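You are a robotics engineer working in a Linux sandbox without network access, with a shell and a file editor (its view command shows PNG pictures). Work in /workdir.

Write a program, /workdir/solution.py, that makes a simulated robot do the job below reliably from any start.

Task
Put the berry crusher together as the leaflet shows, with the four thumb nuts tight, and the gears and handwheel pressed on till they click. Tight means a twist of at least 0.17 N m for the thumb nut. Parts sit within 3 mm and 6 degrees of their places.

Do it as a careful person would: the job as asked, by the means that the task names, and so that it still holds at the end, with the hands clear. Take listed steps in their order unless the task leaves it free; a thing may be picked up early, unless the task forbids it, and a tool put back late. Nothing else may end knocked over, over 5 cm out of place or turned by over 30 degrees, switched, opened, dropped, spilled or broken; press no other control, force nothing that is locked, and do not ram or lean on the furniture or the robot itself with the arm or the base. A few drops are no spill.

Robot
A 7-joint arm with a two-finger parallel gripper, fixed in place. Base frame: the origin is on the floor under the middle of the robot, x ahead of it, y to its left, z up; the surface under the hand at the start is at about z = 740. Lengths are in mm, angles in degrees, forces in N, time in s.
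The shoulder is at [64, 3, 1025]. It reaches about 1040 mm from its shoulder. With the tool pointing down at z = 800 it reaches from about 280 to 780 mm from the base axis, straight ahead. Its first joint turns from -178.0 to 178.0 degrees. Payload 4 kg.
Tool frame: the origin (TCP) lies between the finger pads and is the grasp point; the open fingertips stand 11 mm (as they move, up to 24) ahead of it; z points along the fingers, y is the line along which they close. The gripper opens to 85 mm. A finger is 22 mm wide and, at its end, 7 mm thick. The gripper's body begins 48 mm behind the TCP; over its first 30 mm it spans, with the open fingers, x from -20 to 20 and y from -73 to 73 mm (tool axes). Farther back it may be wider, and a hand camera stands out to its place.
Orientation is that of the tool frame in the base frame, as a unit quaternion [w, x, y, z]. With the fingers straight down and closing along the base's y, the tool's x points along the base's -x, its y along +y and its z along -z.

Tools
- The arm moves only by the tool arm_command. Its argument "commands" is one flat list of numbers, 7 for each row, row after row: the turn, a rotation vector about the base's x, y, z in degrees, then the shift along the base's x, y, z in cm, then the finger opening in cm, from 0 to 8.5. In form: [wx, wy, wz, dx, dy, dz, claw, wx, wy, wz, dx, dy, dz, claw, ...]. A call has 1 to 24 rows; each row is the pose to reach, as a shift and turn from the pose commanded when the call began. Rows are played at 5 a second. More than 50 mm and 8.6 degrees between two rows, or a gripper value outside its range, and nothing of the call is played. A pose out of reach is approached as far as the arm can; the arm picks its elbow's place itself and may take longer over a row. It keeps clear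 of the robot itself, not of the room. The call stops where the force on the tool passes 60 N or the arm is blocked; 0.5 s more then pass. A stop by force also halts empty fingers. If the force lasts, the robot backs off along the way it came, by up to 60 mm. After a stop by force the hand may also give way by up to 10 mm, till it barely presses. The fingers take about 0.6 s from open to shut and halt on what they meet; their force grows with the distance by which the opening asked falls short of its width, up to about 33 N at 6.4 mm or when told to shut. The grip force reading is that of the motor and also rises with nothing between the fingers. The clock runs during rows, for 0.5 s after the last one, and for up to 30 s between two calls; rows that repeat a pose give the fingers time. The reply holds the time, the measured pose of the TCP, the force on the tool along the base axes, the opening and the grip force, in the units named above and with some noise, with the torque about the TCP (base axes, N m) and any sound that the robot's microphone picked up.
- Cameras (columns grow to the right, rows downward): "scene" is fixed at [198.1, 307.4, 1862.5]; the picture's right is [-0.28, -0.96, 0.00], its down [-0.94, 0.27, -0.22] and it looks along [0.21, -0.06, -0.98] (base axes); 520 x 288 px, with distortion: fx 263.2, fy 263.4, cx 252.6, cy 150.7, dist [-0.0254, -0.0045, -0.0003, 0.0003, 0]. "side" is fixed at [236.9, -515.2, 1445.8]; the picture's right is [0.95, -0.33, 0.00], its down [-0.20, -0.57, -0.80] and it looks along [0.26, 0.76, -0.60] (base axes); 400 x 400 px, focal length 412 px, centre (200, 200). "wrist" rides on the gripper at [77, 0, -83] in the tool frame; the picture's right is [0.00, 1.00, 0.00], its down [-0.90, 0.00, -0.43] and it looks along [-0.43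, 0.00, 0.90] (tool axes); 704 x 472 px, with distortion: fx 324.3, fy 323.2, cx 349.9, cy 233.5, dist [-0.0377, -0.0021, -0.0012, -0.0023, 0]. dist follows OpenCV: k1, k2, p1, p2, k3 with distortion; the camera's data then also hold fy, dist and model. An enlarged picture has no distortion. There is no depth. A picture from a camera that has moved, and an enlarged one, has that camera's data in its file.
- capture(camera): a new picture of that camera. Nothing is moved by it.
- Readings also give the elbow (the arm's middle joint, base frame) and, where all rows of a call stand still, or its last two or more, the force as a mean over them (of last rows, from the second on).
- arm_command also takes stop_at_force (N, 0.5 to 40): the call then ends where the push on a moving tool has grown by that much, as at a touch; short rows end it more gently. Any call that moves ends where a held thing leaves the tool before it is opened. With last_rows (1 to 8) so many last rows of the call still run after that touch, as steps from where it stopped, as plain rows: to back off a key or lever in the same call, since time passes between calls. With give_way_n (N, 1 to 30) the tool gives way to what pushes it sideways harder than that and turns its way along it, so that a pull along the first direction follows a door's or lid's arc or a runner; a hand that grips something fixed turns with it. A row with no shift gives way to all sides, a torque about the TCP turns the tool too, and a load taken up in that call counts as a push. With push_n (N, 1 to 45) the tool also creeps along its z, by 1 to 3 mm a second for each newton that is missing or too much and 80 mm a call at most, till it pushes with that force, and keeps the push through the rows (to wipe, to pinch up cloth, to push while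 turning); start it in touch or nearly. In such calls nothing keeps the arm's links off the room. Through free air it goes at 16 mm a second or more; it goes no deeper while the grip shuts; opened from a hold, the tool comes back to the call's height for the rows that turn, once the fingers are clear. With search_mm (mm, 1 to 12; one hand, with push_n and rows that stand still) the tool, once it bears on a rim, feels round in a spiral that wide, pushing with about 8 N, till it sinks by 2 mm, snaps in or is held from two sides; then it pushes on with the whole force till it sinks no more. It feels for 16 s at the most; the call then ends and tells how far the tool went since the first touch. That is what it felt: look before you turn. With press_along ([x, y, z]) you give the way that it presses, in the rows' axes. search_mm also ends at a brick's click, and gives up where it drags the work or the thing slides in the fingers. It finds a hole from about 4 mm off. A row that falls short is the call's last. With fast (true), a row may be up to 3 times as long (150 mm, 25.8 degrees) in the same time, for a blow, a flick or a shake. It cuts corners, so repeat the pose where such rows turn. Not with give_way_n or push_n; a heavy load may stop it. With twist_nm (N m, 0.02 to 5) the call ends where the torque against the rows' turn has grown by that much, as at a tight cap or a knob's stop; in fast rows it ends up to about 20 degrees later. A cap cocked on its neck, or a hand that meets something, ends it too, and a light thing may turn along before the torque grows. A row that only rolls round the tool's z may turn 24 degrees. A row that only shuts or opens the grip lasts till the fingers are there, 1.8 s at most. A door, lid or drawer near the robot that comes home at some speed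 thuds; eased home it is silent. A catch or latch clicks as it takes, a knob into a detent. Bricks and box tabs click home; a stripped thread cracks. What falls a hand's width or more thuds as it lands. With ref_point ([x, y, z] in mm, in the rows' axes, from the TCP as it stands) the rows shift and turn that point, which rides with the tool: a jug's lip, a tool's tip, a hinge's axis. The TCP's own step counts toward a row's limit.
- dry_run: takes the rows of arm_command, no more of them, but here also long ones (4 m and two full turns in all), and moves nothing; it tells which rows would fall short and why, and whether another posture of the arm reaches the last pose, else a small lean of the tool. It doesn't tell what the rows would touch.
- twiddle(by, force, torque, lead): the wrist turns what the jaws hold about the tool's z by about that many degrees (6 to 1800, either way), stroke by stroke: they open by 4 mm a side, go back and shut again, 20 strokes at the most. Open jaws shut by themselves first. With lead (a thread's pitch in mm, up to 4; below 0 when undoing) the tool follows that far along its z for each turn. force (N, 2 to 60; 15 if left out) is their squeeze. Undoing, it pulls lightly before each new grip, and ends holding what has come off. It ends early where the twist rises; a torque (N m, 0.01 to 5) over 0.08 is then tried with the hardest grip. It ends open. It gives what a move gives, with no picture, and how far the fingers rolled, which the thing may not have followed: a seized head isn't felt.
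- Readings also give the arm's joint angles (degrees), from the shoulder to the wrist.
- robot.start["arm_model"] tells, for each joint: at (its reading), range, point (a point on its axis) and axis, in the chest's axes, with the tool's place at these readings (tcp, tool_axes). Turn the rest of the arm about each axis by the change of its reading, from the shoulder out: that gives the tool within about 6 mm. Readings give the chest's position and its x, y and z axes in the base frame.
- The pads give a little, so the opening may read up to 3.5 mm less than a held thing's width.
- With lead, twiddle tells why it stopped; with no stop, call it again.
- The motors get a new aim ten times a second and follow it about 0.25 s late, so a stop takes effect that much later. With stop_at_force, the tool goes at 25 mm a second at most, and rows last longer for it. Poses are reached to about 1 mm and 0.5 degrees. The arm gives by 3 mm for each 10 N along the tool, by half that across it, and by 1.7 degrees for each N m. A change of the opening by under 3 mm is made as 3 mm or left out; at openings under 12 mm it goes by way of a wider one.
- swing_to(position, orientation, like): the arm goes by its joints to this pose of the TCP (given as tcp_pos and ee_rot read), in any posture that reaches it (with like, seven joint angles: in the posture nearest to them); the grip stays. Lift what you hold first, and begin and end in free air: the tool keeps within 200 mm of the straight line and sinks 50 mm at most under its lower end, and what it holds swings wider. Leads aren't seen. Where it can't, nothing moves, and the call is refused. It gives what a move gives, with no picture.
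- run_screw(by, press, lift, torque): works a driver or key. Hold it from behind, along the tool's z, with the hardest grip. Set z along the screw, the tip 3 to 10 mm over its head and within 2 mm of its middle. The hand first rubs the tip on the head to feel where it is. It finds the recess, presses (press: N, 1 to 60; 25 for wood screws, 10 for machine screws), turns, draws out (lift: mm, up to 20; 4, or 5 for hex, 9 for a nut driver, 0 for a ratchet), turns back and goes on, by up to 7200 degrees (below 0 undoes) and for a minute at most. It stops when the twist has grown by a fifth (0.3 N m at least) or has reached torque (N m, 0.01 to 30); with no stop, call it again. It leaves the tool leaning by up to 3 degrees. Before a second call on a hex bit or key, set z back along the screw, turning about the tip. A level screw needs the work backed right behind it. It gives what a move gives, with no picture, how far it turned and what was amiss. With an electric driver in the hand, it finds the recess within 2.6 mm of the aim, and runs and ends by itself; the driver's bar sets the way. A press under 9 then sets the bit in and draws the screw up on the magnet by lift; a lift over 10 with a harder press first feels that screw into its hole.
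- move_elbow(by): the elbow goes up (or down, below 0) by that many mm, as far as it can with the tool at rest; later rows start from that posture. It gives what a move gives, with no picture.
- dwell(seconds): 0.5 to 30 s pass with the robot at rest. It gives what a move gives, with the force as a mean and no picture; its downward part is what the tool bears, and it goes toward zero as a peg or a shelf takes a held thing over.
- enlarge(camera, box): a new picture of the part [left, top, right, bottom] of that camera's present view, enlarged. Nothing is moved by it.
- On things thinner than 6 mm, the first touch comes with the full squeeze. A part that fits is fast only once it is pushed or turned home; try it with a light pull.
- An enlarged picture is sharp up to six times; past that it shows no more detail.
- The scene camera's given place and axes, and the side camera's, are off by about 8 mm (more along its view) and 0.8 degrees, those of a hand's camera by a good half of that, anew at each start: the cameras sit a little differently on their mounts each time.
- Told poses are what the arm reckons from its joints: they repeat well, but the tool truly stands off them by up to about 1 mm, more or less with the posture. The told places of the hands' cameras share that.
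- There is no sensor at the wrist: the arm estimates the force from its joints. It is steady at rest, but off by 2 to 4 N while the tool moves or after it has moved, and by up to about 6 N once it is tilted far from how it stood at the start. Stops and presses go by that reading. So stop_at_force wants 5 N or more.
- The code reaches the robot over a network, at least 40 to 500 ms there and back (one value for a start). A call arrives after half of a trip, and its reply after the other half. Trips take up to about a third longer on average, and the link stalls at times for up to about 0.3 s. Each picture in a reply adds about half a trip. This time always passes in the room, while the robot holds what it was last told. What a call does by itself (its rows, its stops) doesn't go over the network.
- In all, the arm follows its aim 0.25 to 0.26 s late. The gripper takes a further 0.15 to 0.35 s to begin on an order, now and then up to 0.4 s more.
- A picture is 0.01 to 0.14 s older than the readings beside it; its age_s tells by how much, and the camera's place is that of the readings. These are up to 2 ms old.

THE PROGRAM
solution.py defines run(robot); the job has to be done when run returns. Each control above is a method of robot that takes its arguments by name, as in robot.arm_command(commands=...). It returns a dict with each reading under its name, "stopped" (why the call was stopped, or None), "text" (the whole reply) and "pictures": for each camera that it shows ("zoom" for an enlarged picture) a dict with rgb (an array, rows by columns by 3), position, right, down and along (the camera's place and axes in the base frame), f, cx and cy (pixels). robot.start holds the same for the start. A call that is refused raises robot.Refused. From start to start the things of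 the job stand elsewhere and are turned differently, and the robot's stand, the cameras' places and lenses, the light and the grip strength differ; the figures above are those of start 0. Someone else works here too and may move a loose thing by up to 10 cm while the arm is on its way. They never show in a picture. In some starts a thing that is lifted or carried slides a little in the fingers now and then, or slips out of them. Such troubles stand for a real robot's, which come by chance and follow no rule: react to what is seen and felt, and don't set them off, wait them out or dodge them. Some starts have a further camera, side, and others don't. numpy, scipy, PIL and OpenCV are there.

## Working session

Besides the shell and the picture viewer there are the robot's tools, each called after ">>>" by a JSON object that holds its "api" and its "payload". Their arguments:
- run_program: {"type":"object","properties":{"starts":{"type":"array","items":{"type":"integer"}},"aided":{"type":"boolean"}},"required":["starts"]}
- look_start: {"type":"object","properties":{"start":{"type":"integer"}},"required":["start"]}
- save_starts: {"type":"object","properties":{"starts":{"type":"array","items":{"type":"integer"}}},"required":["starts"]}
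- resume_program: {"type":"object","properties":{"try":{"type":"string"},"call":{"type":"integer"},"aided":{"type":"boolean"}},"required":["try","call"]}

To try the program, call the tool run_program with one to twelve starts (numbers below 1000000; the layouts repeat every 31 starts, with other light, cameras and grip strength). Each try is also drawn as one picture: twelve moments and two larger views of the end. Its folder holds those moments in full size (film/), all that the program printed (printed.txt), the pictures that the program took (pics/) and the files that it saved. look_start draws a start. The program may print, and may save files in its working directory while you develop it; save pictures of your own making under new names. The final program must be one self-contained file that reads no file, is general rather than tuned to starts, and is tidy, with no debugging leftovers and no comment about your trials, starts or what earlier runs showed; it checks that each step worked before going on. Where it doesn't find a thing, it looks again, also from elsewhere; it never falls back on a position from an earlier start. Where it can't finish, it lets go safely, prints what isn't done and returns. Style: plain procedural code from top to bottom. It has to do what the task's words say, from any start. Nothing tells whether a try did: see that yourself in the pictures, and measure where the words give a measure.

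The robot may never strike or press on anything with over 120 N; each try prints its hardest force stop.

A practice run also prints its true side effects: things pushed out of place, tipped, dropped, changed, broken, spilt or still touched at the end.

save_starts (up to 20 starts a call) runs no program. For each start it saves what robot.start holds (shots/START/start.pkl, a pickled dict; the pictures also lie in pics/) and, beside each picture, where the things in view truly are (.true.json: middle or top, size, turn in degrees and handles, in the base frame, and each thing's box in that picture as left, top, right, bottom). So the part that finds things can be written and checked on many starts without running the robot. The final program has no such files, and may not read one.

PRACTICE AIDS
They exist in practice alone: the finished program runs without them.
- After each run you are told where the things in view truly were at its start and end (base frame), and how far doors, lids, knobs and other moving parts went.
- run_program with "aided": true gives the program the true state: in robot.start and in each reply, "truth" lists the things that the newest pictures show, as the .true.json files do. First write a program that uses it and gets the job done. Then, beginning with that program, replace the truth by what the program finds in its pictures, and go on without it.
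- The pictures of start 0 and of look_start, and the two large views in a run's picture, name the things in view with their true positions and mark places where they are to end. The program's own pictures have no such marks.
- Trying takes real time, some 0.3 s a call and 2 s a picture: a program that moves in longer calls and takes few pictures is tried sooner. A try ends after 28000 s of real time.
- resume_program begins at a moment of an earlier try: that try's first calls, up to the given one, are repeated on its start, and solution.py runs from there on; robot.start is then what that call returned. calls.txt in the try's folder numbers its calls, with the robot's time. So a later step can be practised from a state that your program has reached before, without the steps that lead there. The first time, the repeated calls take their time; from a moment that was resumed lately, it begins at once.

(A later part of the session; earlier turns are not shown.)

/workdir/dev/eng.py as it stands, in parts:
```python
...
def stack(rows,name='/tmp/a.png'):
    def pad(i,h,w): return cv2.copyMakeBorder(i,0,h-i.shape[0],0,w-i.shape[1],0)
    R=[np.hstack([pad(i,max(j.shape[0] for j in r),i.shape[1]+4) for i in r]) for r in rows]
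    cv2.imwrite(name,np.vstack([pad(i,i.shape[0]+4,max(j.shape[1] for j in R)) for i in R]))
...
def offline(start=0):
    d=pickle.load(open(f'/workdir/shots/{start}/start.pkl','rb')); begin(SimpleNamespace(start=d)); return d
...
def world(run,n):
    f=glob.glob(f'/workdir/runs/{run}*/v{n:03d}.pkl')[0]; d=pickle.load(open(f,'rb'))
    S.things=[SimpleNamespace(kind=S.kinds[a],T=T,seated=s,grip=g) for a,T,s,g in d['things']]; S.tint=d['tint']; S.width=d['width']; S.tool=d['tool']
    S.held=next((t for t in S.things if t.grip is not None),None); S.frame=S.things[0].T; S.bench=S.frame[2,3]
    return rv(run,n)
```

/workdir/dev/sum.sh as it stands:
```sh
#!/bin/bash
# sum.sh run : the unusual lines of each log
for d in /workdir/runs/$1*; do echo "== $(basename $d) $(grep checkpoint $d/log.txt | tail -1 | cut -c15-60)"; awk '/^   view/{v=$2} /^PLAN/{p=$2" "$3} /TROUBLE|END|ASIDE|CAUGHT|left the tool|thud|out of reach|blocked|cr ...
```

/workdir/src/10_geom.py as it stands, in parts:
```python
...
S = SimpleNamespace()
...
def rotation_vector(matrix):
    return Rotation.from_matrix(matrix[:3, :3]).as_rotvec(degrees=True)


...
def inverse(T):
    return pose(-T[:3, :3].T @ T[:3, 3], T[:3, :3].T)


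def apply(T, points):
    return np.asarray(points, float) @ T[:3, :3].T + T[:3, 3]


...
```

```bash
cd /workdir && dev/sum.sh 018 200 12; ls runs/018_start7 | head -20; ls runs/018_start7/film
```

```text
== 018_start0 s4 call 257 t 410.4 j [35.0, 33.0, 12.0, 97.0,
v32 bearing 0:    >> 81 arm_command heard: thud / stopped in row 5: the held thing left the tool; the commanded pose is now the measured one
v32 bearing 0: TROUBLE the hand did not get through (stopped in row 5: the held thing left the tool; the commanded pose is now the measured one) 0.0 [-269.66, -24.17, 188.52]
v53 bearing 0: TROUBLE the bearing is not where it was 36.4 [-323.45, -36.36, 97.62]
v56 bearing 0: TROUBLE the bearing is not where it was 36.9 [-322.25, -37.56, 97.62]
v127 bearing -16: TROUBLE no bearing was found 84.8 [-650.92, -260.06, 324.22]
v127 bearing -16:    >> 324 arm_command out of reach, approached as far as the arm can: row 3 (row 3: joint 6 at its end (1 is at the shoulder); short by 12.0 mm and 0.0 degrees)
v157 bearing -16: TROUBLE no bearing was found 84.8 [-651.06, -259.92, 323.42]
v157 bearing -16:    >> 391 arm_command out of reach, approached as far as the arm can: row 3 (row 3: joint 6 at its end (1 is at the shoulder); short by 13.0 mm and 0.0 degrees)
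v187 bearing -16: TROUBLE no bearing was found 84.8 [-651.63, -260.21, 323.92]
v187 bearing -16:    >> 458 arm_command out of reach, approached as far as the arm can: row 3 (row 3: joint 4, 6 at its end (1 is at the shoulder); short by 13.0 mm and 0.0 degrees)
v217 bearing -16: TROUBLE no bearing was found 84.8 [-650.5, -258.51, 324.12]
v217 bearing -16:    >> 525 arm_command out of reach, approached as far as the arm can: row 3 (row 3: joint 6 at its end (1 is at the shoulder); short by 13.0 mm and 0.0 degrees)
== 018_start1 s0 call 43 t 76.3 j [104.0, 39.0, -20.0, 42.0,
v27 pan 0:   CAUGHT [-5.09, -0.47, -4.28] 4.48 up 0.17
v32 pan 0: TROUBLE the pan is not on its seat 12.8 [-0.44, 68.71, 98.75]
v64 pan 0: TROUBLE no pan was found 85.3 [-647.74, -264.27, 330.35]
v64 pan 0:    >> 157 arm_command out of reach, approached as far as the arm can: row 3 (row 3: joint 6 at its end (1 is at the shoulder); short by 13.0 mm and 0.0 degrees)
v94 pan 0: TROUBLE no pan was found 85.3 [-646.32, -264.84, 331.55]
v94 pan 0:    >> 224 arm_command out of reach, approached as far as the arm can: row 3 (row 3: joint 6 at its end (1 is at the shoulder); short by 10.0 mm and 0.0 degrees)
v124 pan 0: TROUBLE no pan was found 85.3 [-646.6, -264.41, 330.35]
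v124 pan 0:    >> 291 arm_command out of reach, approached as far as the arm can: row 3 (row 3: joint 6 at its end (1 is at the shoulder); short by 9.0 mm and 0.0 degrees)
v154 pan 0: TROUBLE no pan was found 85.3 [-646.46, -264.41, 331.75]
v154 pan 0:    >> 358 arm_command out of reach, approached as far as the arm can: row 3 (row 3: joint 6 at its end (1 is at the shoulder); short by 10.0 mm and 0.0 degrees)
v184 pan 0: TROUBLE no pan was found 85.3 [-646.25, -264.91, 330.65]
v184 pan 0: END no pan was found
== 018_start3 s0 call 43 t 77.4 j [105.0, 40.0, -33.0, 44.0,
== 018_start5 s15 call 486 t 1551.5 j [60.0, 33.0, 42.0, 92.
v147 nut 0: ASIDE nut
v170 blue gear: TROUBLE the hand did not get through (out of reach) 28.8 [166.28, -1.37, 97.6]
v171 blue gear: TROUBLE the blue gear is not where it was 40.0 [179.09, -15.99, 99.2]
v203 blue gear: TROUBLE no blue gear was found 85.1 [-622.87, -315.96, 321.2]
v203 blue gear:    >> 593 arm_command out of reach, approached as far as the arm can: row 2 (row 2: the arm would meet the robot's body; short by 13.0 mm and 0.0 degrees)
== 018_start7 s5 call 184 t 307.5 j [14.0, 47.0, 8.0, 65.0, 
v72 blue roller:   CAUGHT [-0.42, 0.99, 3.45] 2.25 up 0.04
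v76 blue roller:   CAUGHT [-0.42, 0.56, 4.52] 1.09 up 0.01
v80 blue roller:   CAUGHT [-0.21, 1.1, 25.08] 0.12 up -0.02
v84 blue roller:   CAUGHT [0.61, 0.15, 4.33] 1.18 up 0.02
v88 blue roller:   CAUGHT [-0.85, -0.19, 4.84] 1.09 up -0.16
v92 blue roller:   CAUGHT [-0.12, 0.85, 3.8] 1.55 up -0.21
v96 blue roller:   CAUGHT [0.3, -0.13, 25.38] 0.28 up -0.11
v100 blue roller:   CAUGHT [0.54, 1.09, 3.45] 1.56 up -0.1
v104 blue roller:   CAUGHT [0.42, 0.2, 25.66] 0.23 up 0.18
v108 blue roller:   CAUGHT [0.48, -0.81, 9.65] 1.71 up 0.04
v108 blue roller: TROUBLE the blue roller does not go in 38.4 [3.05, 25.04, 146.24]
v108 blue roller: TROUBLE there is no room to put the blue roller down 38.4 [2.28, 33.34, 194.44]
== 018_start9 s16 call 495 t 1451.1 j [-16.0, 92.0, -35.0, 3
v21 pan 0: TROUBLE the pan is not where it was 23.7 [-64.54, 172.3, 76.53]
v176 red gear: TROUBLE the hand did not get through (out of reach) 29.2 [166.65, -44.68, 102.73]
v177 red gear: TROUBLE the red gear is not where it was 40.4 [177.68, -56.42, 110.03]
v209 red gear: TROUBLE no red gear was found 85.2 [-647.77, -258.49, 322.23]
v209 red gear:    >> 606 arm_command out of reach, approached as far as the arm can: row 3 (row 3: joint 6 at its end (1 is at the shoulder); short by 7.0 mm and 0.0 degrees)
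v220 red gear: TROUBLE the red gear is not where it was 40.0 [147.35, -63.7, 99.03]
v252 red gear: TROUBLE no red gear was found 84.8 [-648.26, -259.13, 322.53]
v252 red gear:    >> 707 arm_command out of reach, approached as far as the arm can: row 3 (row 3: joint 6 at its end (1 is at the shoulder); short by 10.0 mm and 0.0 degrees)
v263 red gear: TROUBLE the red gear is not where it was 40.0 [146.92, -64.13, 98.33]
v263 red gear: END the red gear is not where it was
calls.txt
ck_s0.pkl
ck_s1.pkl
ck_s2.pkl
ck_s3.pkl
ck_s4.pkl
ck_s5.pkl
film
film.png
log.txt
pics
printed.txt
s020.jpg
s021.jpg
s022.jpg
s023.jpg
s024.jpg
s025.jpg
s026.jpg
s027.jpg
00_0s.png
01_25s.png
02_48s.png
03_70s.png
04_123s.png
05_148s.png
06_190s.png
07_222s.png
08_276s.png
09_345s.png
10_405s.png
11_485s.png
```

View /workdir/start0/pics/000_side.png

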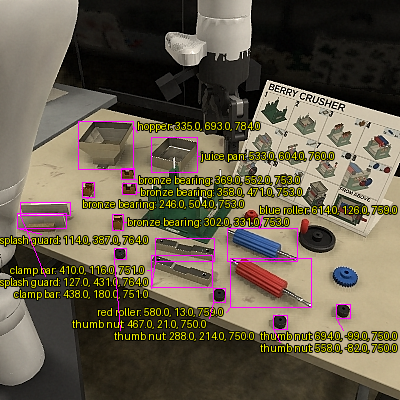

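```bash
cd /workdir && awk '/checkpoint s1 /{p=1} p' runs/018_start7/log.txt | grep -v "^   view" | sed -n '1,150p' | cut -c1-220
```

```text
== checkpoint s1 call 69 t 152.1 j [26.0, 59.0, 26.0, 52.0, -23.0, 73.0, -94.0]
PLAN bearing 0 36.8 0.0 [[0.0, -0.0, -1.0], [-68.0, 21.5, 97.43]]
  refit [-0.56, 0.56, 0.02] -0.01 z 0.02 met 0.92
  refit [-0.09, 0.04, 0.03] 0.02 z 0.05 met 0.86
  refit [-0.04, -0.06, 0.07] 0.09 z 0.12 met 0.88
  closed 20.8 off [-0.22, 0.38, 0.09]
  grip [-0.2, 0.0, 0.1] [0.1, 0.4, -0.1] 0.84
  grip [-0.2, 0.1, 0.0] [0.1, 0.1, -0.2] 0.79
  frame [0.38, 0.34, 0.27] -0.04 0.7
  grip [-0.2, 0.1, -0.0] [0.1, 0.0, -0.0] 0.82
  frame [0.28, 0.65, 0.41] -0.01 0.71
  grip [-0.3, 0.3, -0.3] [0.0, 0.2, 0.1] 0.83
  frame [0.34, 0.51, 0.58] -0.05 0.72
  lined [0.36, 0.14, 29.85] [0.18, 0.19, -0.26]
  grip [0.2, 0.2, 0.2] [0.1, 0.1, -0.3] 0.77
  LOWERED [-0.11, 0.24, -0.51] 0.3 up 0.58
  frame [0.38, 0.52, 0.54] -0.01 0.71
  SEAT bearing [-0.03, -0.4, 0.01] [-0.43, -0.06, 0.41] 0.88
== checkpoint s2 call 95 t 189.6 j [26.0, 52.0, 7.0, 54.0, -6.0, 74.0, -19.0]
PLAN bearing 0 36.8 0.0 [[0.0, -0.0, -1.0], [-68.0, -21.5, 97.43]]
  refit [0.77, -0.63, 0.02] -0.68 z 0.02 met 0.87
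  refit [0.02, 0.07, -0.0] 0.05 z 0.02 met 0.88
  refit [0.1, -0.05, -0.01] -0.01 z 0.01 met 0.89
  closed 21.1 off [-0.06, 0.45, -0.3]
  grip [-0.1, 0.2, 0.1] [0.1, 0.0, -0.1] 0.88
  grip [-0.3, 0.2, -0.0] [-0.1, 0.2, -0.1] 0.8
  frame [0.18, 0.41, 0.37] 0.02 0.73
  grip [-0.1, 0.4, 0.2] [0.0, 0.3, 0.0] 0.81
  frame [0.39, 0.64, 0.34] -0.0 0.69
  grip [-0.2, 0.3, 0.2] [-0.1, 0.3, 0.0] 0.8
  frame [0.3, 0.42, 0.31] 0.01 0.69
  lined [-0.32, -0.28, 29.76] [0.03, -0.26, -0.01]
  grip [0.0, 0.1, 0.1] [0.0, 0.0, -0.1] 0.85
  LOWERED [0.36, 0.11, -0.24] 0.4 up 0.31
  frame [0.24, 0.6, 0.31] -0.0 0.68
  SEAT bearing [-0.46, -0.02, -0.35] [-0.29, 0.02, 0.17] 0.85
== checkpoint s3 call 119 t 222.5 j [28.0, 46.0, 8.0, 67.0, -7.0, 67.0, -20.0]
PLAN bearing 8 36.8 0.32 [[0.0, -0.14, -0.99], [68.0, 23.43, 98.73]]
  refit [0.62, -1.06, 0.04] -0.3 z 0.04 met 0.89
  refit [-0.02, 0.16, -0.09] 0.1 z -0.05 met 0.91
  refit [-0.01, 0.01, 0.02] 0.11 z -0.03 met 0.9
  closed 20.8 off [0.03, -0.16, -0.68]
  grip [-0.1, 0.1, -0.2] [0.2, -0.0, 0.1] 0.89
  grip [-0.0, 0.2, -0.1] [-0.1, 0.0, 0.1] 0.87
  frame [0.26, 0.11, 0.23] 0.06 0.7
  grip [-0.0, 0.4, 0.0] [-0.0, 0.0, 0.2] 0.91
  frame [0.28, -0.05, 0.26] 0.07 0.7
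  grip [0.0, 0.5, -0.1] [0.1, 0.1, 0.1] 0.85
  frame [0.47, -0.05, 0.26] 0.05 0.67
  lined [-0.02, -0.31, 30.08] [0.05, 0.12, -0.06]
  grip [0.1, -0.0, 0.1] [0.1, 0.1, -0.1] 0.78
  LOWERED [-0.34, 0.2, -0.35] 0.12 up 0.26
  frame [0.07, -0.06, 0.25] 0.08 0.67
  SEAT bearing [-0.53, 0.51, 0.36] [0.24, 0.42, -0.58] 0.85
== checkpoint s4 call 148 t 262.1 j [13.0, 54.0, 7.0, 52.0, -7.0, 82.0, -6.0]
PLAN bearing 8 36.8 0.32 [[0.0, -0.14, -0.99], [68.0, -19.57, 98.73]]
  refit [-0.18, -0.86, 0.04] -0.07 z 0.04 met 0.92
  refit [0.04, -0.05, 0.0] 0.0 z 0.04 met 0.88
  refit [0.02, -0.0, 0.14] 0.06 z 0.18 met 0.88
  closed 20.8 off [-0.69, -0.04, -0.48]
  grip [-0.1, 0.3, 0.0] [0.1, 0.1, 0.1] 0.86
  grip [-0.1, 0.2, 0.1] [0.0, 0.2, -0.0] 0.9
  frame [0.24, 0.03, 0.32] 0.0 0.69
  grip [-0.1, 0.3, 0.2] [-0.0, 0.2, 0.1] 0.89
  frame [0.17, -0.04, 0.19] 0.01 0.68
  grip [0.2, 0.5, 0.4] [-0.0, 0.2, 0.3] 0.86
  frame [0.26, 0.18, 0.0] -0.02 0.65
  lined [0.1, 0.44, 30.59] [-0.12, -0.1, 0.03]
    rival [3.4, 0.3, -3.0] [0.1, 1.7, 0.2] 0.89 lead 0.16
  grip [0.3, 0.3, 0.0] [-0.0, 0.1, 0.1] 0.89
  LOWERED [0.13, -0.04, 0.22] 0.15 up 0.0
  frame [0.06, 0.06, -0.08] -0.01 0.66
  SEAT bearing [-0.22, 0.75, -0.66] [0.44, 0.01, 0.43] 0.88
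== checkpoint s5 call 184 t 307.5 j [14.0, 47.0, 8.0, 65.0, -7.0, 76.0, -6.0]
PLAN blue roller 0 55 0.0 [[-0.0, -0.17, -0.98], [6.0, 23.52, 100.96]]
  refit [0.06, -0.2, -0.01] 0.01 z -0.01 met 0.55
  refit [0.08, 0.08, -0.02] -0.1 z -0.03 met 0.47
  refit [-0.54, 0.02, -0.01] 0.33 z -0.04 met 0.49
  closed 38.4 off [0.32, 0.46, 0.44]
    rival [-0.2, -0.2, 0.4] [0.0, -0.8, -0.1] 0.58 lead 0.21
  grip [-0.1, -0.1, -0.2] [-0.0, -0.8, -0.2] 0.57
  grip [0.0, -0.1, -0.1] [-0.0, -0.5, -0.1] 0.56
  frame [0.16, 0.32, 0.27] -0.02 0.74
  grip [-0.1, 0.1, -0.0] [0.0, -0.7, -0.5] 0.55
  frame [0.14, 0.55, 0.15] -0.01 0.7
  grip [-0.1, 0.0, -0.1] [0.0, -0.7, -0.2] 0.52
  frame [0.1, 0.33, 0.04] -0.0 0.76
  lined [-0.25, 0.01, 29.68] [0.03, 0.14, -0.28]
    rival [-0.4, 0.2, -0.4] [0.0, -1.5, -0.5] 0.46 lead 0.38
    rival [0.1, -0.1, -2.9] [-0.0, -2.5, -0.3] 0.56 lead 0.29
  grip [0.1, -0.1, -2.9] [-0.0, -2.5, -0.3] 0.56
  CAUGHT [-0.42, 0.99, 3.45] 2.25 up 0.04
  grip [0.0, 0.4, 0.1] [0.0, 0.1, 0.1] 0.6
  frame [0.36, 0.2, -0.11] -0.0 0.68
  grip [0.1, 0.2, -0.1] [0.0, 0.2, 0.1] 0.6
  frame [0.11, 0.42, 0.2] -0.02 0.74
  grip [0.2, 0.2, 0.0] [0.0, 0.3, -0.0] 0.62
  frame [0.08, 0.29, 0.01] -0.0 0.75
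  lined [0.1, 0.02, 29.16] [0.04, -0.28, -0.17]
    rival [0.1, 0.2, 1.6] [0.0, 1.2, -0.0] 0.47 lead 0.2
  grip [0.2, 0.1, -0.0] [0.0, 0.2, 0.0] 0.57
  CAUGHT [-0.42, 0.56, 4.52] 1.09 up 0.01
  grip [-0.0, 0.2, 0.0] [0.0, 0.3, 0.1] 0.6
  frame [0.02, 0.3, 0.21] -0.02 0.72
    rival [0.2, 0.1, 1.3] [0.0, 0.6, 0.0] 0.62 lead 0.13
  grip [0.4, 0.1, 0.1] [0.0, 0.2, 0.0] 0.62
  frame [0.22, 0.4, 0.09] -0.01 0.72
  grip [0.1, 0.3, 0.1] [0.0, 0.2, 0.1] 0.61
  frame [0.11, 0.13, -0.02] -0.03 0.75
  lined [0.0, -0.11, 30.19] [0.13, -0.02, -0.06]
   >> 230 arm_command stopped in row 5: the force on the tool changed by as much as was asked; the commanded pose now lies on the row's line, as far along as the tool got
  grip [0.2, 0.1, -0.1] [0.0, 0.1, 0.0] 0.61
  CAUGHT [-0.21, 1.1, 25.08] 0.12 up -0.02
  grip [0.2, 0.3, 0.1] [0.0, 0.2, 0.1] 0.62
  frame [-0.12, 0.24, 0.12] -0.02 0.72
  grip [0.2, 0.0, 0.1] [-0.0, 0.2, 0.0] 0.6
  frame [0.02, 0.57, -0.02] -0.01 0.76
  grip [-0.1, 0.3, -0.1] [0.0, 0.3, 0.1] 0.58
  frame [-0.12, 0.3, 0.02] 0.02 0.78
  lined [-0.17, -0.27, 28.46] [0.13, -0.09, -0.09]
   >> 241 arm_command stopped in row 12: the force on the tool changed by as much as was asked; the commanded pose now lies on the row's line, as far along as the tool got
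  grip [0.1, 0.4, -0.1] [0.1, -0.0, 0.0] 0.57
  CAUGHT [0.61, 0.15, 4.33] 1.18 up 0.02
  grip [-0.1, 0.3, 0.2] [0.0, 0.0, 0.1] 0.62
  frame [-0.15, 0.17, -0.28] -0.01 0.73
  grip [0.1, 0.3, -0.0] [0.0, 0.1, 0.1] 0.63
  frame [0.19, 0.4, 0.12] -0.02 0.73
  grip [0.5, -0.2, 0.1] [-0.0, -0.0, 0.0] 0.63
  frame [0.17, 0.45, -0.16] 0.01 0.75
  lined [-0.22, 0.41, 30.43] [0.13, 0.27, 0.22]
   >> 252 arm_command stopped in row 12: the force on the tool changed by as much as was asked; the commanded pose now lies on the row's line, as far along as the tool got
    rival [-0.2, -0.1, 0.6] [-0.0, 0.7, 0.1] 0.5 lead 0.22
  grip [-0.2, 0.1, -0.2] [0.0, 0.0, -0.1] 0.57
  CAUGHT [-0.85, -0.19, 4.84] 1.09 up -0.16
  grip [0.1, 0.4, -0.0] [0.1, -0.0, 0.0] 0.61
  frame [0.14, 0.28, 0.13] 0.0 0.74
  grip [0.2, 0.1, 0.1] [0.0, 0.1, 0.0] 0.62
  frame [0.13, 0.44, 0.04] -0.02 0.77
  grip [0.2, 0.1, 0.1] [0.0, 0.0, 0.0] 0.62
  frame [0.04, 0.46, -0.21] 0.03 0.75
  lined [-0.17, 0.25, 28.66] [-0.22, -0.01, 0.01]
  grip [0.2, 0.0, -0.2] [0.0, -0.5, -0.0] 0.62
  CAUGHT [-0.12, 0.85, 3.8] 1.55 up -0.21
  grip [-0.0, 0.2, 0.1] [0.0, -0.1, -0.1] 0.64
  frame [-0.09, 0.36, 0.04] -0.01 0.75
  grip [0.3, 0.3, 0.0] [0.0, -0.2, -0.0] 0.62
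  frame [-0.07, 0.33, 0.02] -0.02 0.72
  grip [0.2, -0.0, 0.0] [-0.0, -0.3, -0.0] 0.62
  frame [-0.0, 0.59, -0.11] 0.01 0.78
  lined [0.26, 0.51, 29.29] [-0.0, 0.27, 0.06]
```

```bash
cd /workdir && cat dev/mont.py dev/crop.py dev/raw.py; tail -20 runs/018_start7/calls.txt | cut -c1-200; python3 dev/mont.py 2 700 runs/018_start7/s071.jpg runs/018_start7/s072.jpg runs/018_start7/s080.jpg runs/018_start7/s088.jpg
```

```text
import sys,cv2,numpy as np
# mont.py cols cellw files...
cols=int(sys.argv[1]); w=int(sys.argv[2]); ims=[]
for f in sys.argv[3:]:
    i=cv2.imread(f)
    if i is None: continue
    h=int(w*472/704); s=min(w/i.shape[1],h/i.shape[0]); i=cv2.resize(i,(int(i.shape[1]*s),int(i.shape[0]*s)),interpolation=cv2.INTER_AREA)
    c=np.zeros((h,w,3),np.uint8); c[:i.shape[0],:i.shape[1]]=(255*(i/255.)**0.8).astype(np.uint8)
    cv2.putText(c,f.split('/')[-1][:-4],(3,14),0,0.5,(0,255,255),1); ims.append(c)
while len(ims)%cols: ims.append(ims[0]*0)
cv2.imwrite('/tmp/a.png',np.vstack([np.hstack(ims[i:i+cols]) for i in range(0,len(ims),cols)]))
import sys,cv2,numpy as np
# crop.py cols x0,y0,x1,y1 (in 704-px units) scale files...
cols=int(sys.argv[1]); x0,y0,x1,y1=[2*int(a) for a in sys.argv[2].split(',')]; s=float(sys.argv[3])/2; ims=[]
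for f in sys.argv[4:]:
    i=cv2.imread(f)
    if i is None: continue
    i=cv2.resize(i[y0:y1,x0:x1],None,fx=s,fy=s,interpolation=cv2.INTER_AREA); cv2.putText(i,'/'.join(f.split('/')[-2:])[:-4],(3,14),0,0.45,(0,255,255),1); ims.append(i)
while len(ims)%cols: ims.append(ims[0]*0)
cv2.imwrite('/tmp/a.png',np.vstack([np.hstack(ims[i:i+cols]) for i in range(0,len(ims),cols)]))
# raw.py cols x0,y0,x1,y1 scale run:n,n,n ...
import sys,cv2,numpy as np,pickle,glob
cols=int(sys.argv[1]); x0,y0,x1,y1=map(int,sys.argv[2].split(',')); s=float(sys.argv[3]); ims=[]
for a in sys.argv[4:]:
    run,ns=a.split(':')
    for n in ns.split(','):
        d=pickle.load(open(sorted(glob.glob(f'/workdir/runs/{run}*/v{int(n):03d}.pkl'),key=len)[0],'rb')); i=cv2.imdecode(d['png'],1)[y0:y1,x0:x1,::-1]
        i=cv2.resize((255*(i/255.)**0.75).astype(np.uint8),None,fx=s,fy=s,interpolation=cv2.INTER_CUBIC if s>1 else cv2.INTER_AREA); cv2.putText(i,f'{run}:{n}',(3,14),0,0.45,(0,255,255),1); ims.append(i)
while len(ims)%cols: ims.append(ims[0]*0)
cv2.imwrite('/tmp/a.png',np.vstack([np.hstack(ims[i:i+cols]) for i in range(0,len(ims),cols)]))
311 461.4 s arm_command
312 462.5 s arm_command
313 463.6 s arm_command
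314 464.7 s arm_command
315 465.8 s arm_command
316 466.9 s arm_command
317 468.1 s arm_command
318 469.2 s arm_command
319 470.3 s arm_command
320 471.4 s arm_command
321 472.6 s arm_command
322 472.8 s capture
323 475.8 s arm_command
324 476.0 s capture
325 478.8 s arm_command
326 480.4 s arm_command
327 481.9 s arm_command
328 483.4 s arm_command
329 484.3 s arm_command
330 485.2 s arm_command
```

View /tmp/a.png

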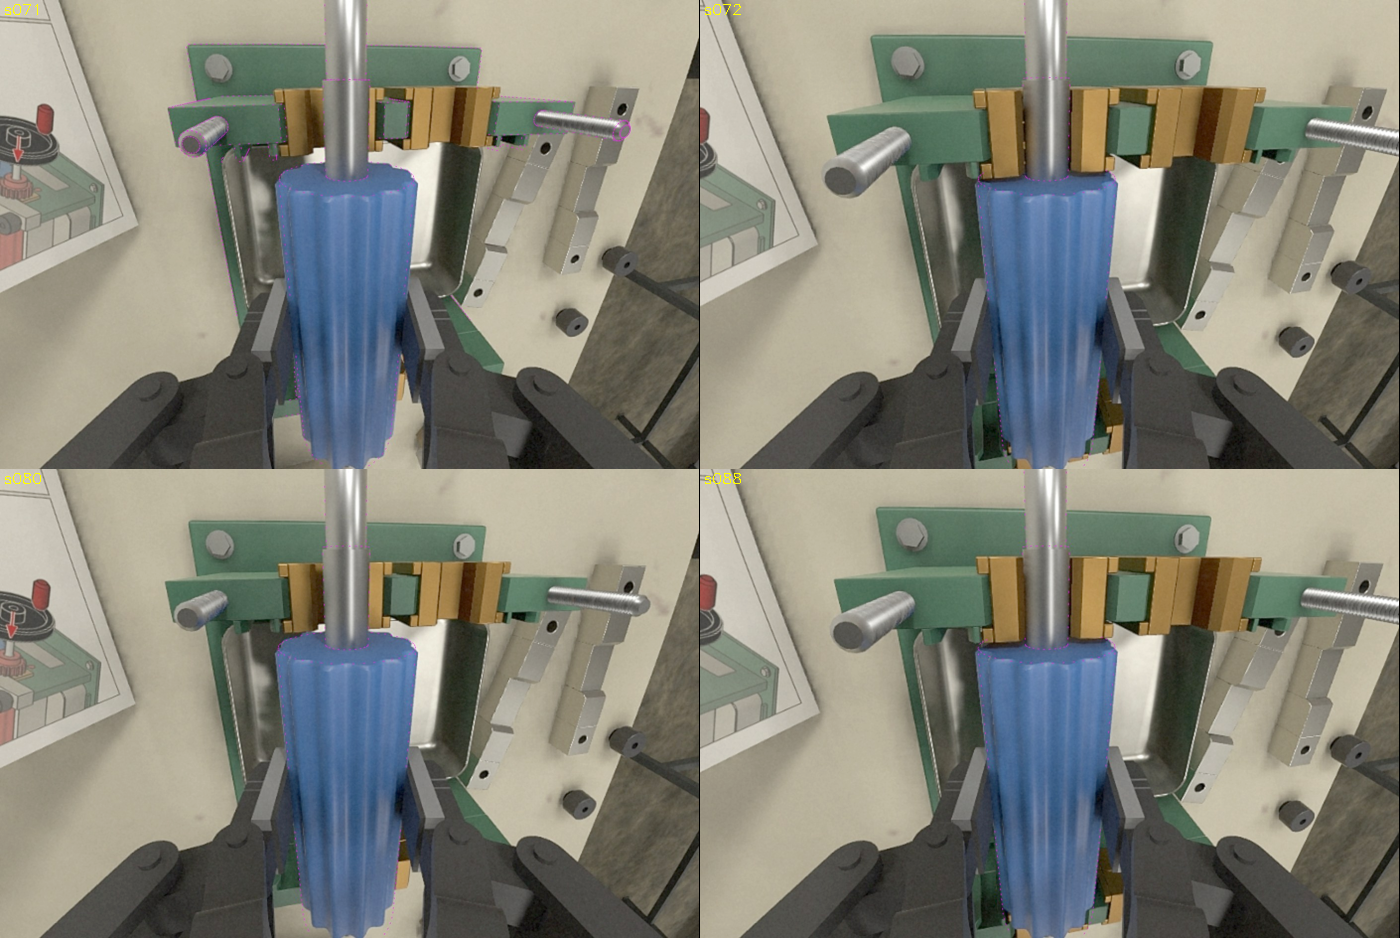

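```bash
cd /workdir && cat > /tmp/q.py <<'E'
exec(open('/workdir/dev/eng.py').read())
offline(7)
ims=[]
for n in (68,71,72,73,75,76):
    v=world('018_start7',n); 
    print(n,apply(inverse(S.frame),v.tool[:3,3]), S.held and (S.held.grip[:3,3], rotation_vector(S.held.grip)))
    im=(255*(v.rgb[:,:,::-1]/255.)**0.75).astype(np.uint8)[40:472,230:470]
    im=cv2.resize(im,None,fx=1.3,fy=1.3,interpolation=cv2.INTER_CUBIC)
    for y in range(0,im.shape[0],40): im[y,::4]=(0,255,255)
    ims.append(im)
stack([ims])
E
python3 /tmp/q.py
```

```text
68 [252.87 -50.91  31.34] (array([-5.67,  0.  , 12.09]), array([-180.  ,   -0.  ,    0.12]))
71 [  5.45  23.93 131.04] (array([-5.71,  0.12, 12.01]), array([-179.98,    0.79,   -0.91]))
72 [  5.15  24.23 101.84] (array([-5.7 ,  0.06, 11.96]), array([-179.99,    0.36,   -1.01]))
73 [  5.45  24.13 145.64] (array([-5.5 , -0.1 ,  8.94]), array([179.96,  -0.52,   3.82]))
75 [  5.15  23.43 127.74] (array([-5.42,  0.06,  8.91]), array([-179.95,    0.44,   -3.49]))
76 [  4.85  23.93 102.94] (array([-5.35,  0.07,  9.  ]), array([-179.95,    0.53,   -3.41]))
```

View /tmp/a.png

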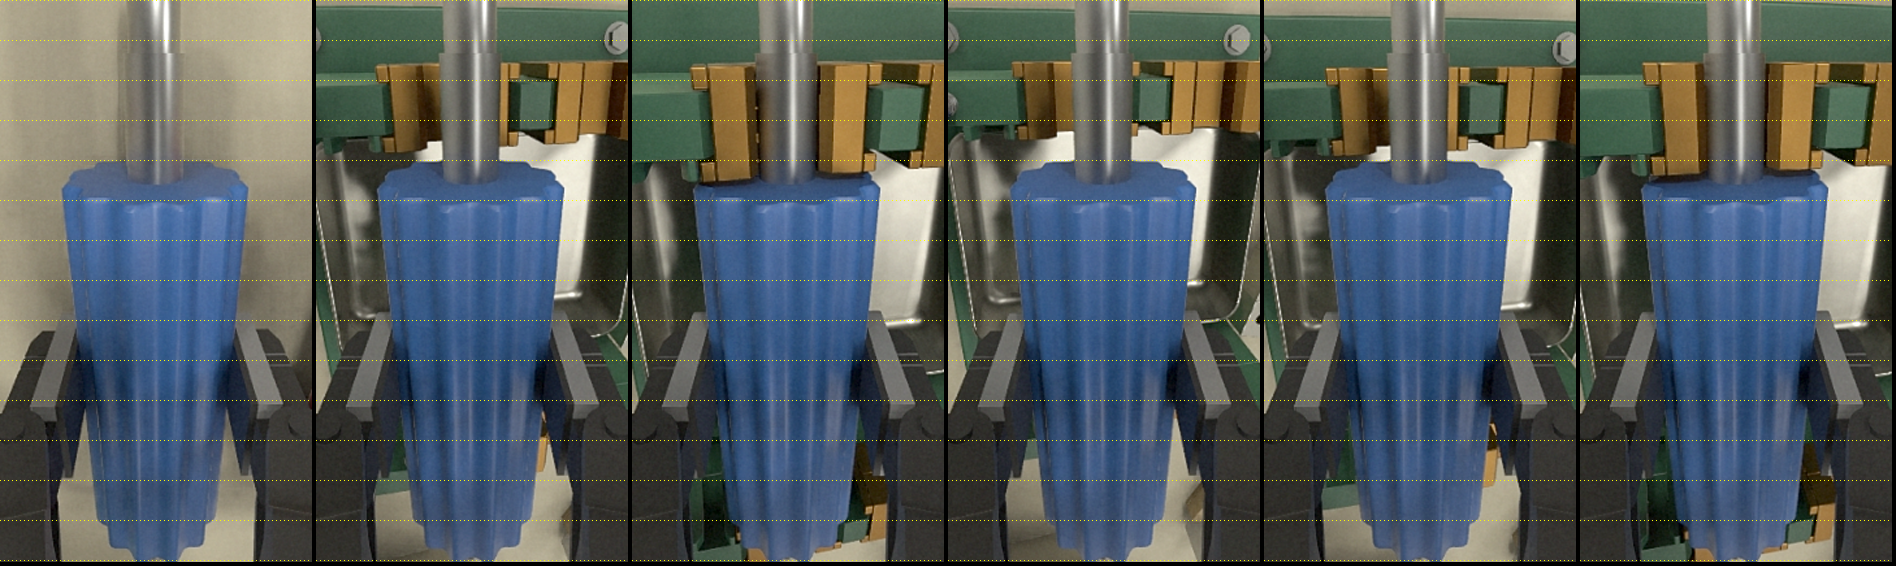

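```bash
cd /workdir && awk '/checkpoint s15 /{p=1} p' runs/018_start5/log.txt | sed -n '1,48p' | cut -c1-250; echo; awk '/checkpoint s0 /{p=1} p' runs/018_start1/log.txt | sed -n '1,62p' | cut -c1-200
```

```text
== checkpoint s15 call 486 t 1551.5 j [60.0, 33.0, 42.0, 92.0, -24.0, 65.0, -134.0]
PLAN blue gear -22 40 0.88 [[-0.93, 0.36, -0.1], [119.45, 18.94, 90.18]]
   view 163 call 493
  refit [-0.19, 0.19, -0.16] 2.96 z -0.16 met 0.98
   view 164 call 495
  refit [-0.06, 0.12, 0.02] 0.01 z -0.14 met 0.94
   view 165 call 497
  refit [-0.04, -0.01, 0.05] -0.04 z -0.1 met 0.86
  closed 23.9 off [-0.57, -0.05, -0.18]
   view 166 call 499
  grip [-0.2, 0.3, -0.0] [-0.2, -0.0, 0.1] 0.83
   view 167 call 503
  grip [-0.2, -0.0, 0.0] [-0.0, -0.1, -0.1] 0.74
  frame [-0.42, -0.21, 0.25] 0.11 0.71
   view 168 call 505
  grip [-0.1, -0.5, -0.0] [0.0, -0.1, 0.0] 0.74
  frame [-0.47, -0.22, 0.27] 0.09 0.82
   view 169 call 510
  grip [0.1, 0.1, 0.1] [-0.1, 0.0, -0.1] 0.74
  frame [-0.47, 0.01, 0.23] 0.11 0.84
  lined [24.17, -0.25, -0.27] [-0.1, 0.1, 0.06]
   view 170 call 512
  grip [0.1, -0.0, 0.1] [-0.1, 0.0, -0.0] 0.75
  LOWERED [0.4, 0.16, -0.03] 0.35 up -0.51
   >> 513 arm_command heard: snap
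  pressed [18.88, -0.47, -2.2] True
TROUBLE the hand did not get through (out of reach) 28.8 [166.28, -1.37, 97.6]
PLAN blue gear -30 40 1.2 [[-0.87, 0.48, -0.13], [119.41, 16.65, 90.8]]
   view 171 call 520
  refit [-6.38, 8.41, -89.54] 12.61 z -0.01 met 0.13
TROUBLE the blue gear is not where it was 40.0 [179.09, -15.99, 99.2]
   view 172 call 525
   view 173 call 527
   view 174 call 530
   view 175 call 532
   view 176 call 534
   view 177 call 536
   view 178 call 538
   view 179 call 540
   view 180 call 542
   view 181 call 544
   view 182 call 546
   view 183 call 548
   view 184 call 552
   view 185 call 554
   view 186 call 556
   view 187 call 558
   view 188 call 560

== checkpoint s0 call 43 t 76.3 j [104.0, 39.0, -20.0, 42.0, 13.0, 100.0, 84.0]
PLAN pan 0 23 0.0 [[-0.0, -0.0, -1.0], [0.0, 68.4, 49.74]]
   view 20 call 47
  refit [0.12, -1.69, -0.19] 0.12 z -0.19 met 0.68
   view 21 call 49
  refit [0.03, -0.15, -0.04] 0.2 z -0.23 met 0.79
   view 22 call 51
  refit [0.2, -0.11, 0.22] 0.01 z -0.01 met 0.83
  closed 2.7 off [-0.52, 0.82, 0.73]
   view 23 call 53
  grip [-0.2, 0.4, 0.2] [0.0, -0.1, -0.1] 0.76
   view 24 call 57
  grip [0.3, 0.0, 0.3] [0.2, -0.1, -0.1] 0.85
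  frame [0.23, 0.23, -0.3] -0.0 0.72
   view 25 call 59
  grip [0.0, -0.0, 0.1] [0.1, -0.1, -0.1] 0.85
  frame [0.15, 0.32, 0.2] 0.0 0.73
   view 26 call 64
  grip [0.1, -0.0, 0.1] [0.1, -0.1, -0.1] 0.87
  frame [0.43, 0.12, 0.17] -0.02 0.69
  lined [-0.35, -0.11, 95.72] [-0.25, 0.35, 0.0]
   view 27 call 67
    rival [-2.5, -0.0, 5.0] [0.0, -4.3, -0.1] 0.91 lead 0.3
  grip [-2.5, -0.0, 5.0] [0.0, -4.3, -0.1] 0.91
  CAUGHT [-5.09, -0.47, -4.28] 4.48 up 0.17
   view 28 call 70
    rival [0.7, -0.1, -1.5] [-0.2, 1.5, -0.1] 0.73 lead 0.25
  grip [0.7, -0.1, -1.5] [-0.2, 1.5, -0.1] 0.73
  frame [0.24, 0.38, 0.22] -0.02 0.71
   view 29 call 72
  grip [-0.2, -0.1, -0.1] [-0.2, 0.1, -0.2] 0.69
  frame [0.0, 0.2, 0.24] -0.01 0.69
   view 30 call 77
  grip [-0.1, -0.1, -0.1] [-0.1, 0.1, -0.1] 0.71
  frame [0.22, 0.31, -0.15] -0.04 0.72
  lined [0.16, 0.52, 96.21] [-0.18, 0.02, 0.12]
   view 31 call 80
    rival [-0.3, -0.1, -2.1] [-0.3, 2.8, 0.0] 0.83 lead 0.99
    rival [1.8, -0.2, 3.1] [0.0, -5.0, -0.0] 0.88 lead 0.14
  grip [-0.3, -0.1, -2.1] [-0.3, 2.8, 0.0] 0.83
  LOWERED [1.21, 0.0, 2.39] 2.73 up -0.15
   view 32 call 83
  frame [0.1, 0.36, 0.46] -0.01 0.64
  SEAT pan [2.99, -0.41, 0.22] [0.16, -0.03, -0.2] 0.8
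TROUBLE the pan is not on its seat 12.8 [-0.44, 68.71, 98.75]
   view 33 call 89
   view 34 call 91
pan [-1.0, 125.0, 0.0] 44 0.31 False
pan [-151.0, 3.0, 0.0] 135 0.28 False
   view 35 call 94
   view 36 call 96
   view 37 call 98
   view 38 call 100
   view 39 call 102
   view 40 call 104
   view 41 call 106
   view 42 call 108
   view 43 call 110
   view 44 call 112
   view 45 call 116
   view 46 call 118
   view 47 call 120
```

```bash
cd /workdir && grep -h checkpoint runs/018_start5/log.txt runs/018_start9/log.txt; cat runs/018_start3/printed.txt | tail -5; cat runs/018_start5/printed.txt | tail -5; ls -la --time-style=full-iso runs/018_start*/log.txt runs/018_start*/v001.pkl
```

```text
== checkpoint s0 call 43 t 81.3 j [106.0, 40.0, -28.0, 44.0, 19.0, 99.0, 81.0]
== checkpoint s1 call 70 t 156.0 j [56.0, 52.0, 29.0, 69.0, -25.0, 65.0, -71.0]
== checkpoint s2 call 95 t 194.5 j [55.0, 41.0, 10.0, 77.0, -7.0, 63.0, 1.0]
== checkpoint s3 call 127 t 238.0 j [54.0, 36.0, 8.0, 87.0, -5.0, 58.0, -0.0]
== checkpoint s4 call 151 t 273.5 j [40.0, 42.0, 9.0, 76.0, -6.0, 63.0, 14.0]
== checkpoint s5 call 177 t 312.0 j [39.0, 31.0, 9.0, 97.0, -8.0, 45.0, 18.0]
== checkpoint s6 call 201 t 346.5 j [51.0, 62.0, 32.0, 41.0, -23.0, 102.0, -76.0]
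== checkpoint s7 call 231 t 395.4 j [39.0, 27.0, 4.0, 143.0, 14.0, -36.0, 84.0]
== checkpoint s8 call 257 t 443.1 j [62.0, 47.0, 42.0, 69.0, -30.0, 75.0, -66.0]
== checkpoint s9 call 284 t 490.2 j [52.0, 30.0, 17.0, 92.0, -11.0, 59.0, -76.0]
== checkpoint s10 call 318 t 541.8 j [45.0, 36.0, -7.0, 80.0, 5.0, 64.0, -8.0]
== checkpoint s11 call 353 t 595.7 j [26.0, 28.0, -10.0, 96.0, 4.0, 48.0, 8.0]
== checkpoint s12 call 382 t 829.9 j [47.0, 43.0, -3.0, 64.0, 2.0, 73.0, -36.0]
== checkpoint s13 call 410 t 1061.2 j [54.0, 28.0, 6.0, 92.0, -3.0, 60.0, -41.0]
== checkpoint s14 call 438 t 1292.2 j [35.0, 44.0, -1.0, 62.0, 0.0, 74.0, -34.0]
== checkpoint s15 call 486 t 1551.5 j [60.0, 33.0, 42.0, 92.0, -24.0, 65.0, -134.0]
== checkpoint s0 call 42 t 70.9 j [103.0, 39.0, -21.0, 44.0, 13.0, 99.0, 83.0]
== checkpoint s1 call 80 t 157.8 j [46.0, 51.0, 18.0, 68.0, -15.0, 64.0, -73.0]
== checkpoint s2 call 110 t 200.3 j [42.0, 41.0, -4.0, 78.0, 3.0, 61.0, -1.0]
== checkpoint s3 call 134 t 229.6 j [41.0, 36.0, -4.0, 88.0, 3.0, 57.0, -1.0]
== checkpoint s4 call 162 t 263.0 j [28.0, 43.0, -5.0, 73.0, 4.0, 64.0, 12.0]
== checkpoint s5 call 186 t 292.8 j [26.0, 38.0, -5.0, 83.0, 4.0, 59.0, 13.0]
== checkpoint s6 call 210 t 322.5 j [43.0, 62.0, 19.0, 39.0, -12.0, 101.0, -77.0]
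== checkpoint s7 call 236 t 361.0 j [55.0, 29.0, 24.0, 143.0, 13.0, -36.0, 79.0]
== checkpoint s8 call 262 t 400.9 j [47.0, 44.0, 20.0, 68.0, -14.0, 71.0, -73.0]
== checkpoint s9 call 292 t 440.5 j [49.0, 32.0, 20.0, 90.0, -12.0, 60.0, -71.0]
== checkpoint s10 call 322 t 481.3 j [42.0, 36.0, -2.0, 80.0, 2.0, 64.0, -0.0]
== checkpoint s11 call 352 t 521.3 j [27.0, 39.0, -5.0, 75.0, 4.0, 66.0, 13.0]
== checkpoint s12 call 384 t 750.4 j [43.0, 42.0, -2.0, 65.0, 2.0, 72.0, -35.0]
== checkpoint s13 call 412 t 974.0 j [48.0, 28.0, 8.0, 92.0, -4.0, 61.0, -34.0]
== checkpoint s14 call 441 t 1200.8 j [29.0, 46.0, -5.0, 59.0, 4.0, 75.0, -14.0]
== checkpoint s15 call 469 t 1414.7 j [44.0, 31.0, 27.0, 89.0, -17.0, 63.0, -111.0]
== checkpoint s16 call 495 t 1451.1 j [-16.0, 92.0, -35.0, 35.0, -35.0, 103.0, 19.0]
           ~~~~~~~~~~~~^^
Refused: it found no way there; nothing moved
           ~~~~~~~~~~~~^^
Refused: it found no way there; nothing moved
-rw-r--r-- 1 agent agent  14369 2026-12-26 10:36:06.019753282 +0000 runs/018_start0/log.txt
-rw-r--r-- 1 agent agent 482804 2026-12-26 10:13:44.436841017 +0000 runs/018_start0/v001.pkl
-rw-r--r-- 1 agent agent   7964 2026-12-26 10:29:01.071732967 +0000 runs/018_start1/log.txt
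-rw-r--r-- 1 agent agent 417594 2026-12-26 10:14:11.012269808 +0000 runs/018_start1/v001.pkl
-rw-r--r-- 1 agent agent   1771 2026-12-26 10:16:51.671131288 +0000 runs/018_start3/log.txt
-rw-r--r-- 1 agent agent 454631 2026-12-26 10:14:10.559371753 +0000 runs/018_start3/v001.pkl
-rw-r--r-- 1 agent agent  23208 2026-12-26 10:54:29.971301692 +0000 runs/018_start5/log.txt
-rw-r--r-- 1 agent agent 498769 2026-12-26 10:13:42.594268732 +0000 runs/018_start5/v001.pkl
-rw-r--r-- 1 agent agent  14792 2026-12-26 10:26:44.767726451 +0000 runs/018_start7/log.txt
-rw-r--r-- 1 agent agent 531139 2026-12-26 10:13:38.760892050 +0000 runs/018_start7/v001.pkl
-rw-r--r-- 1 agent agent  26075 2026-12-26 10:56:47.336192402 +0000 runs/018_start9/log.txt
-rw-r--r-- 1 agent agent 516451 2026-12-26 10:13:40.725529487 +0000 runs/018_start9/v001.pkl
```

```bash
cd /workdir && python3 dev/raw.py 3 0,0,704,472 0.9 018_start1:23,26,27,28,30,31
```

```text
(no output)
```

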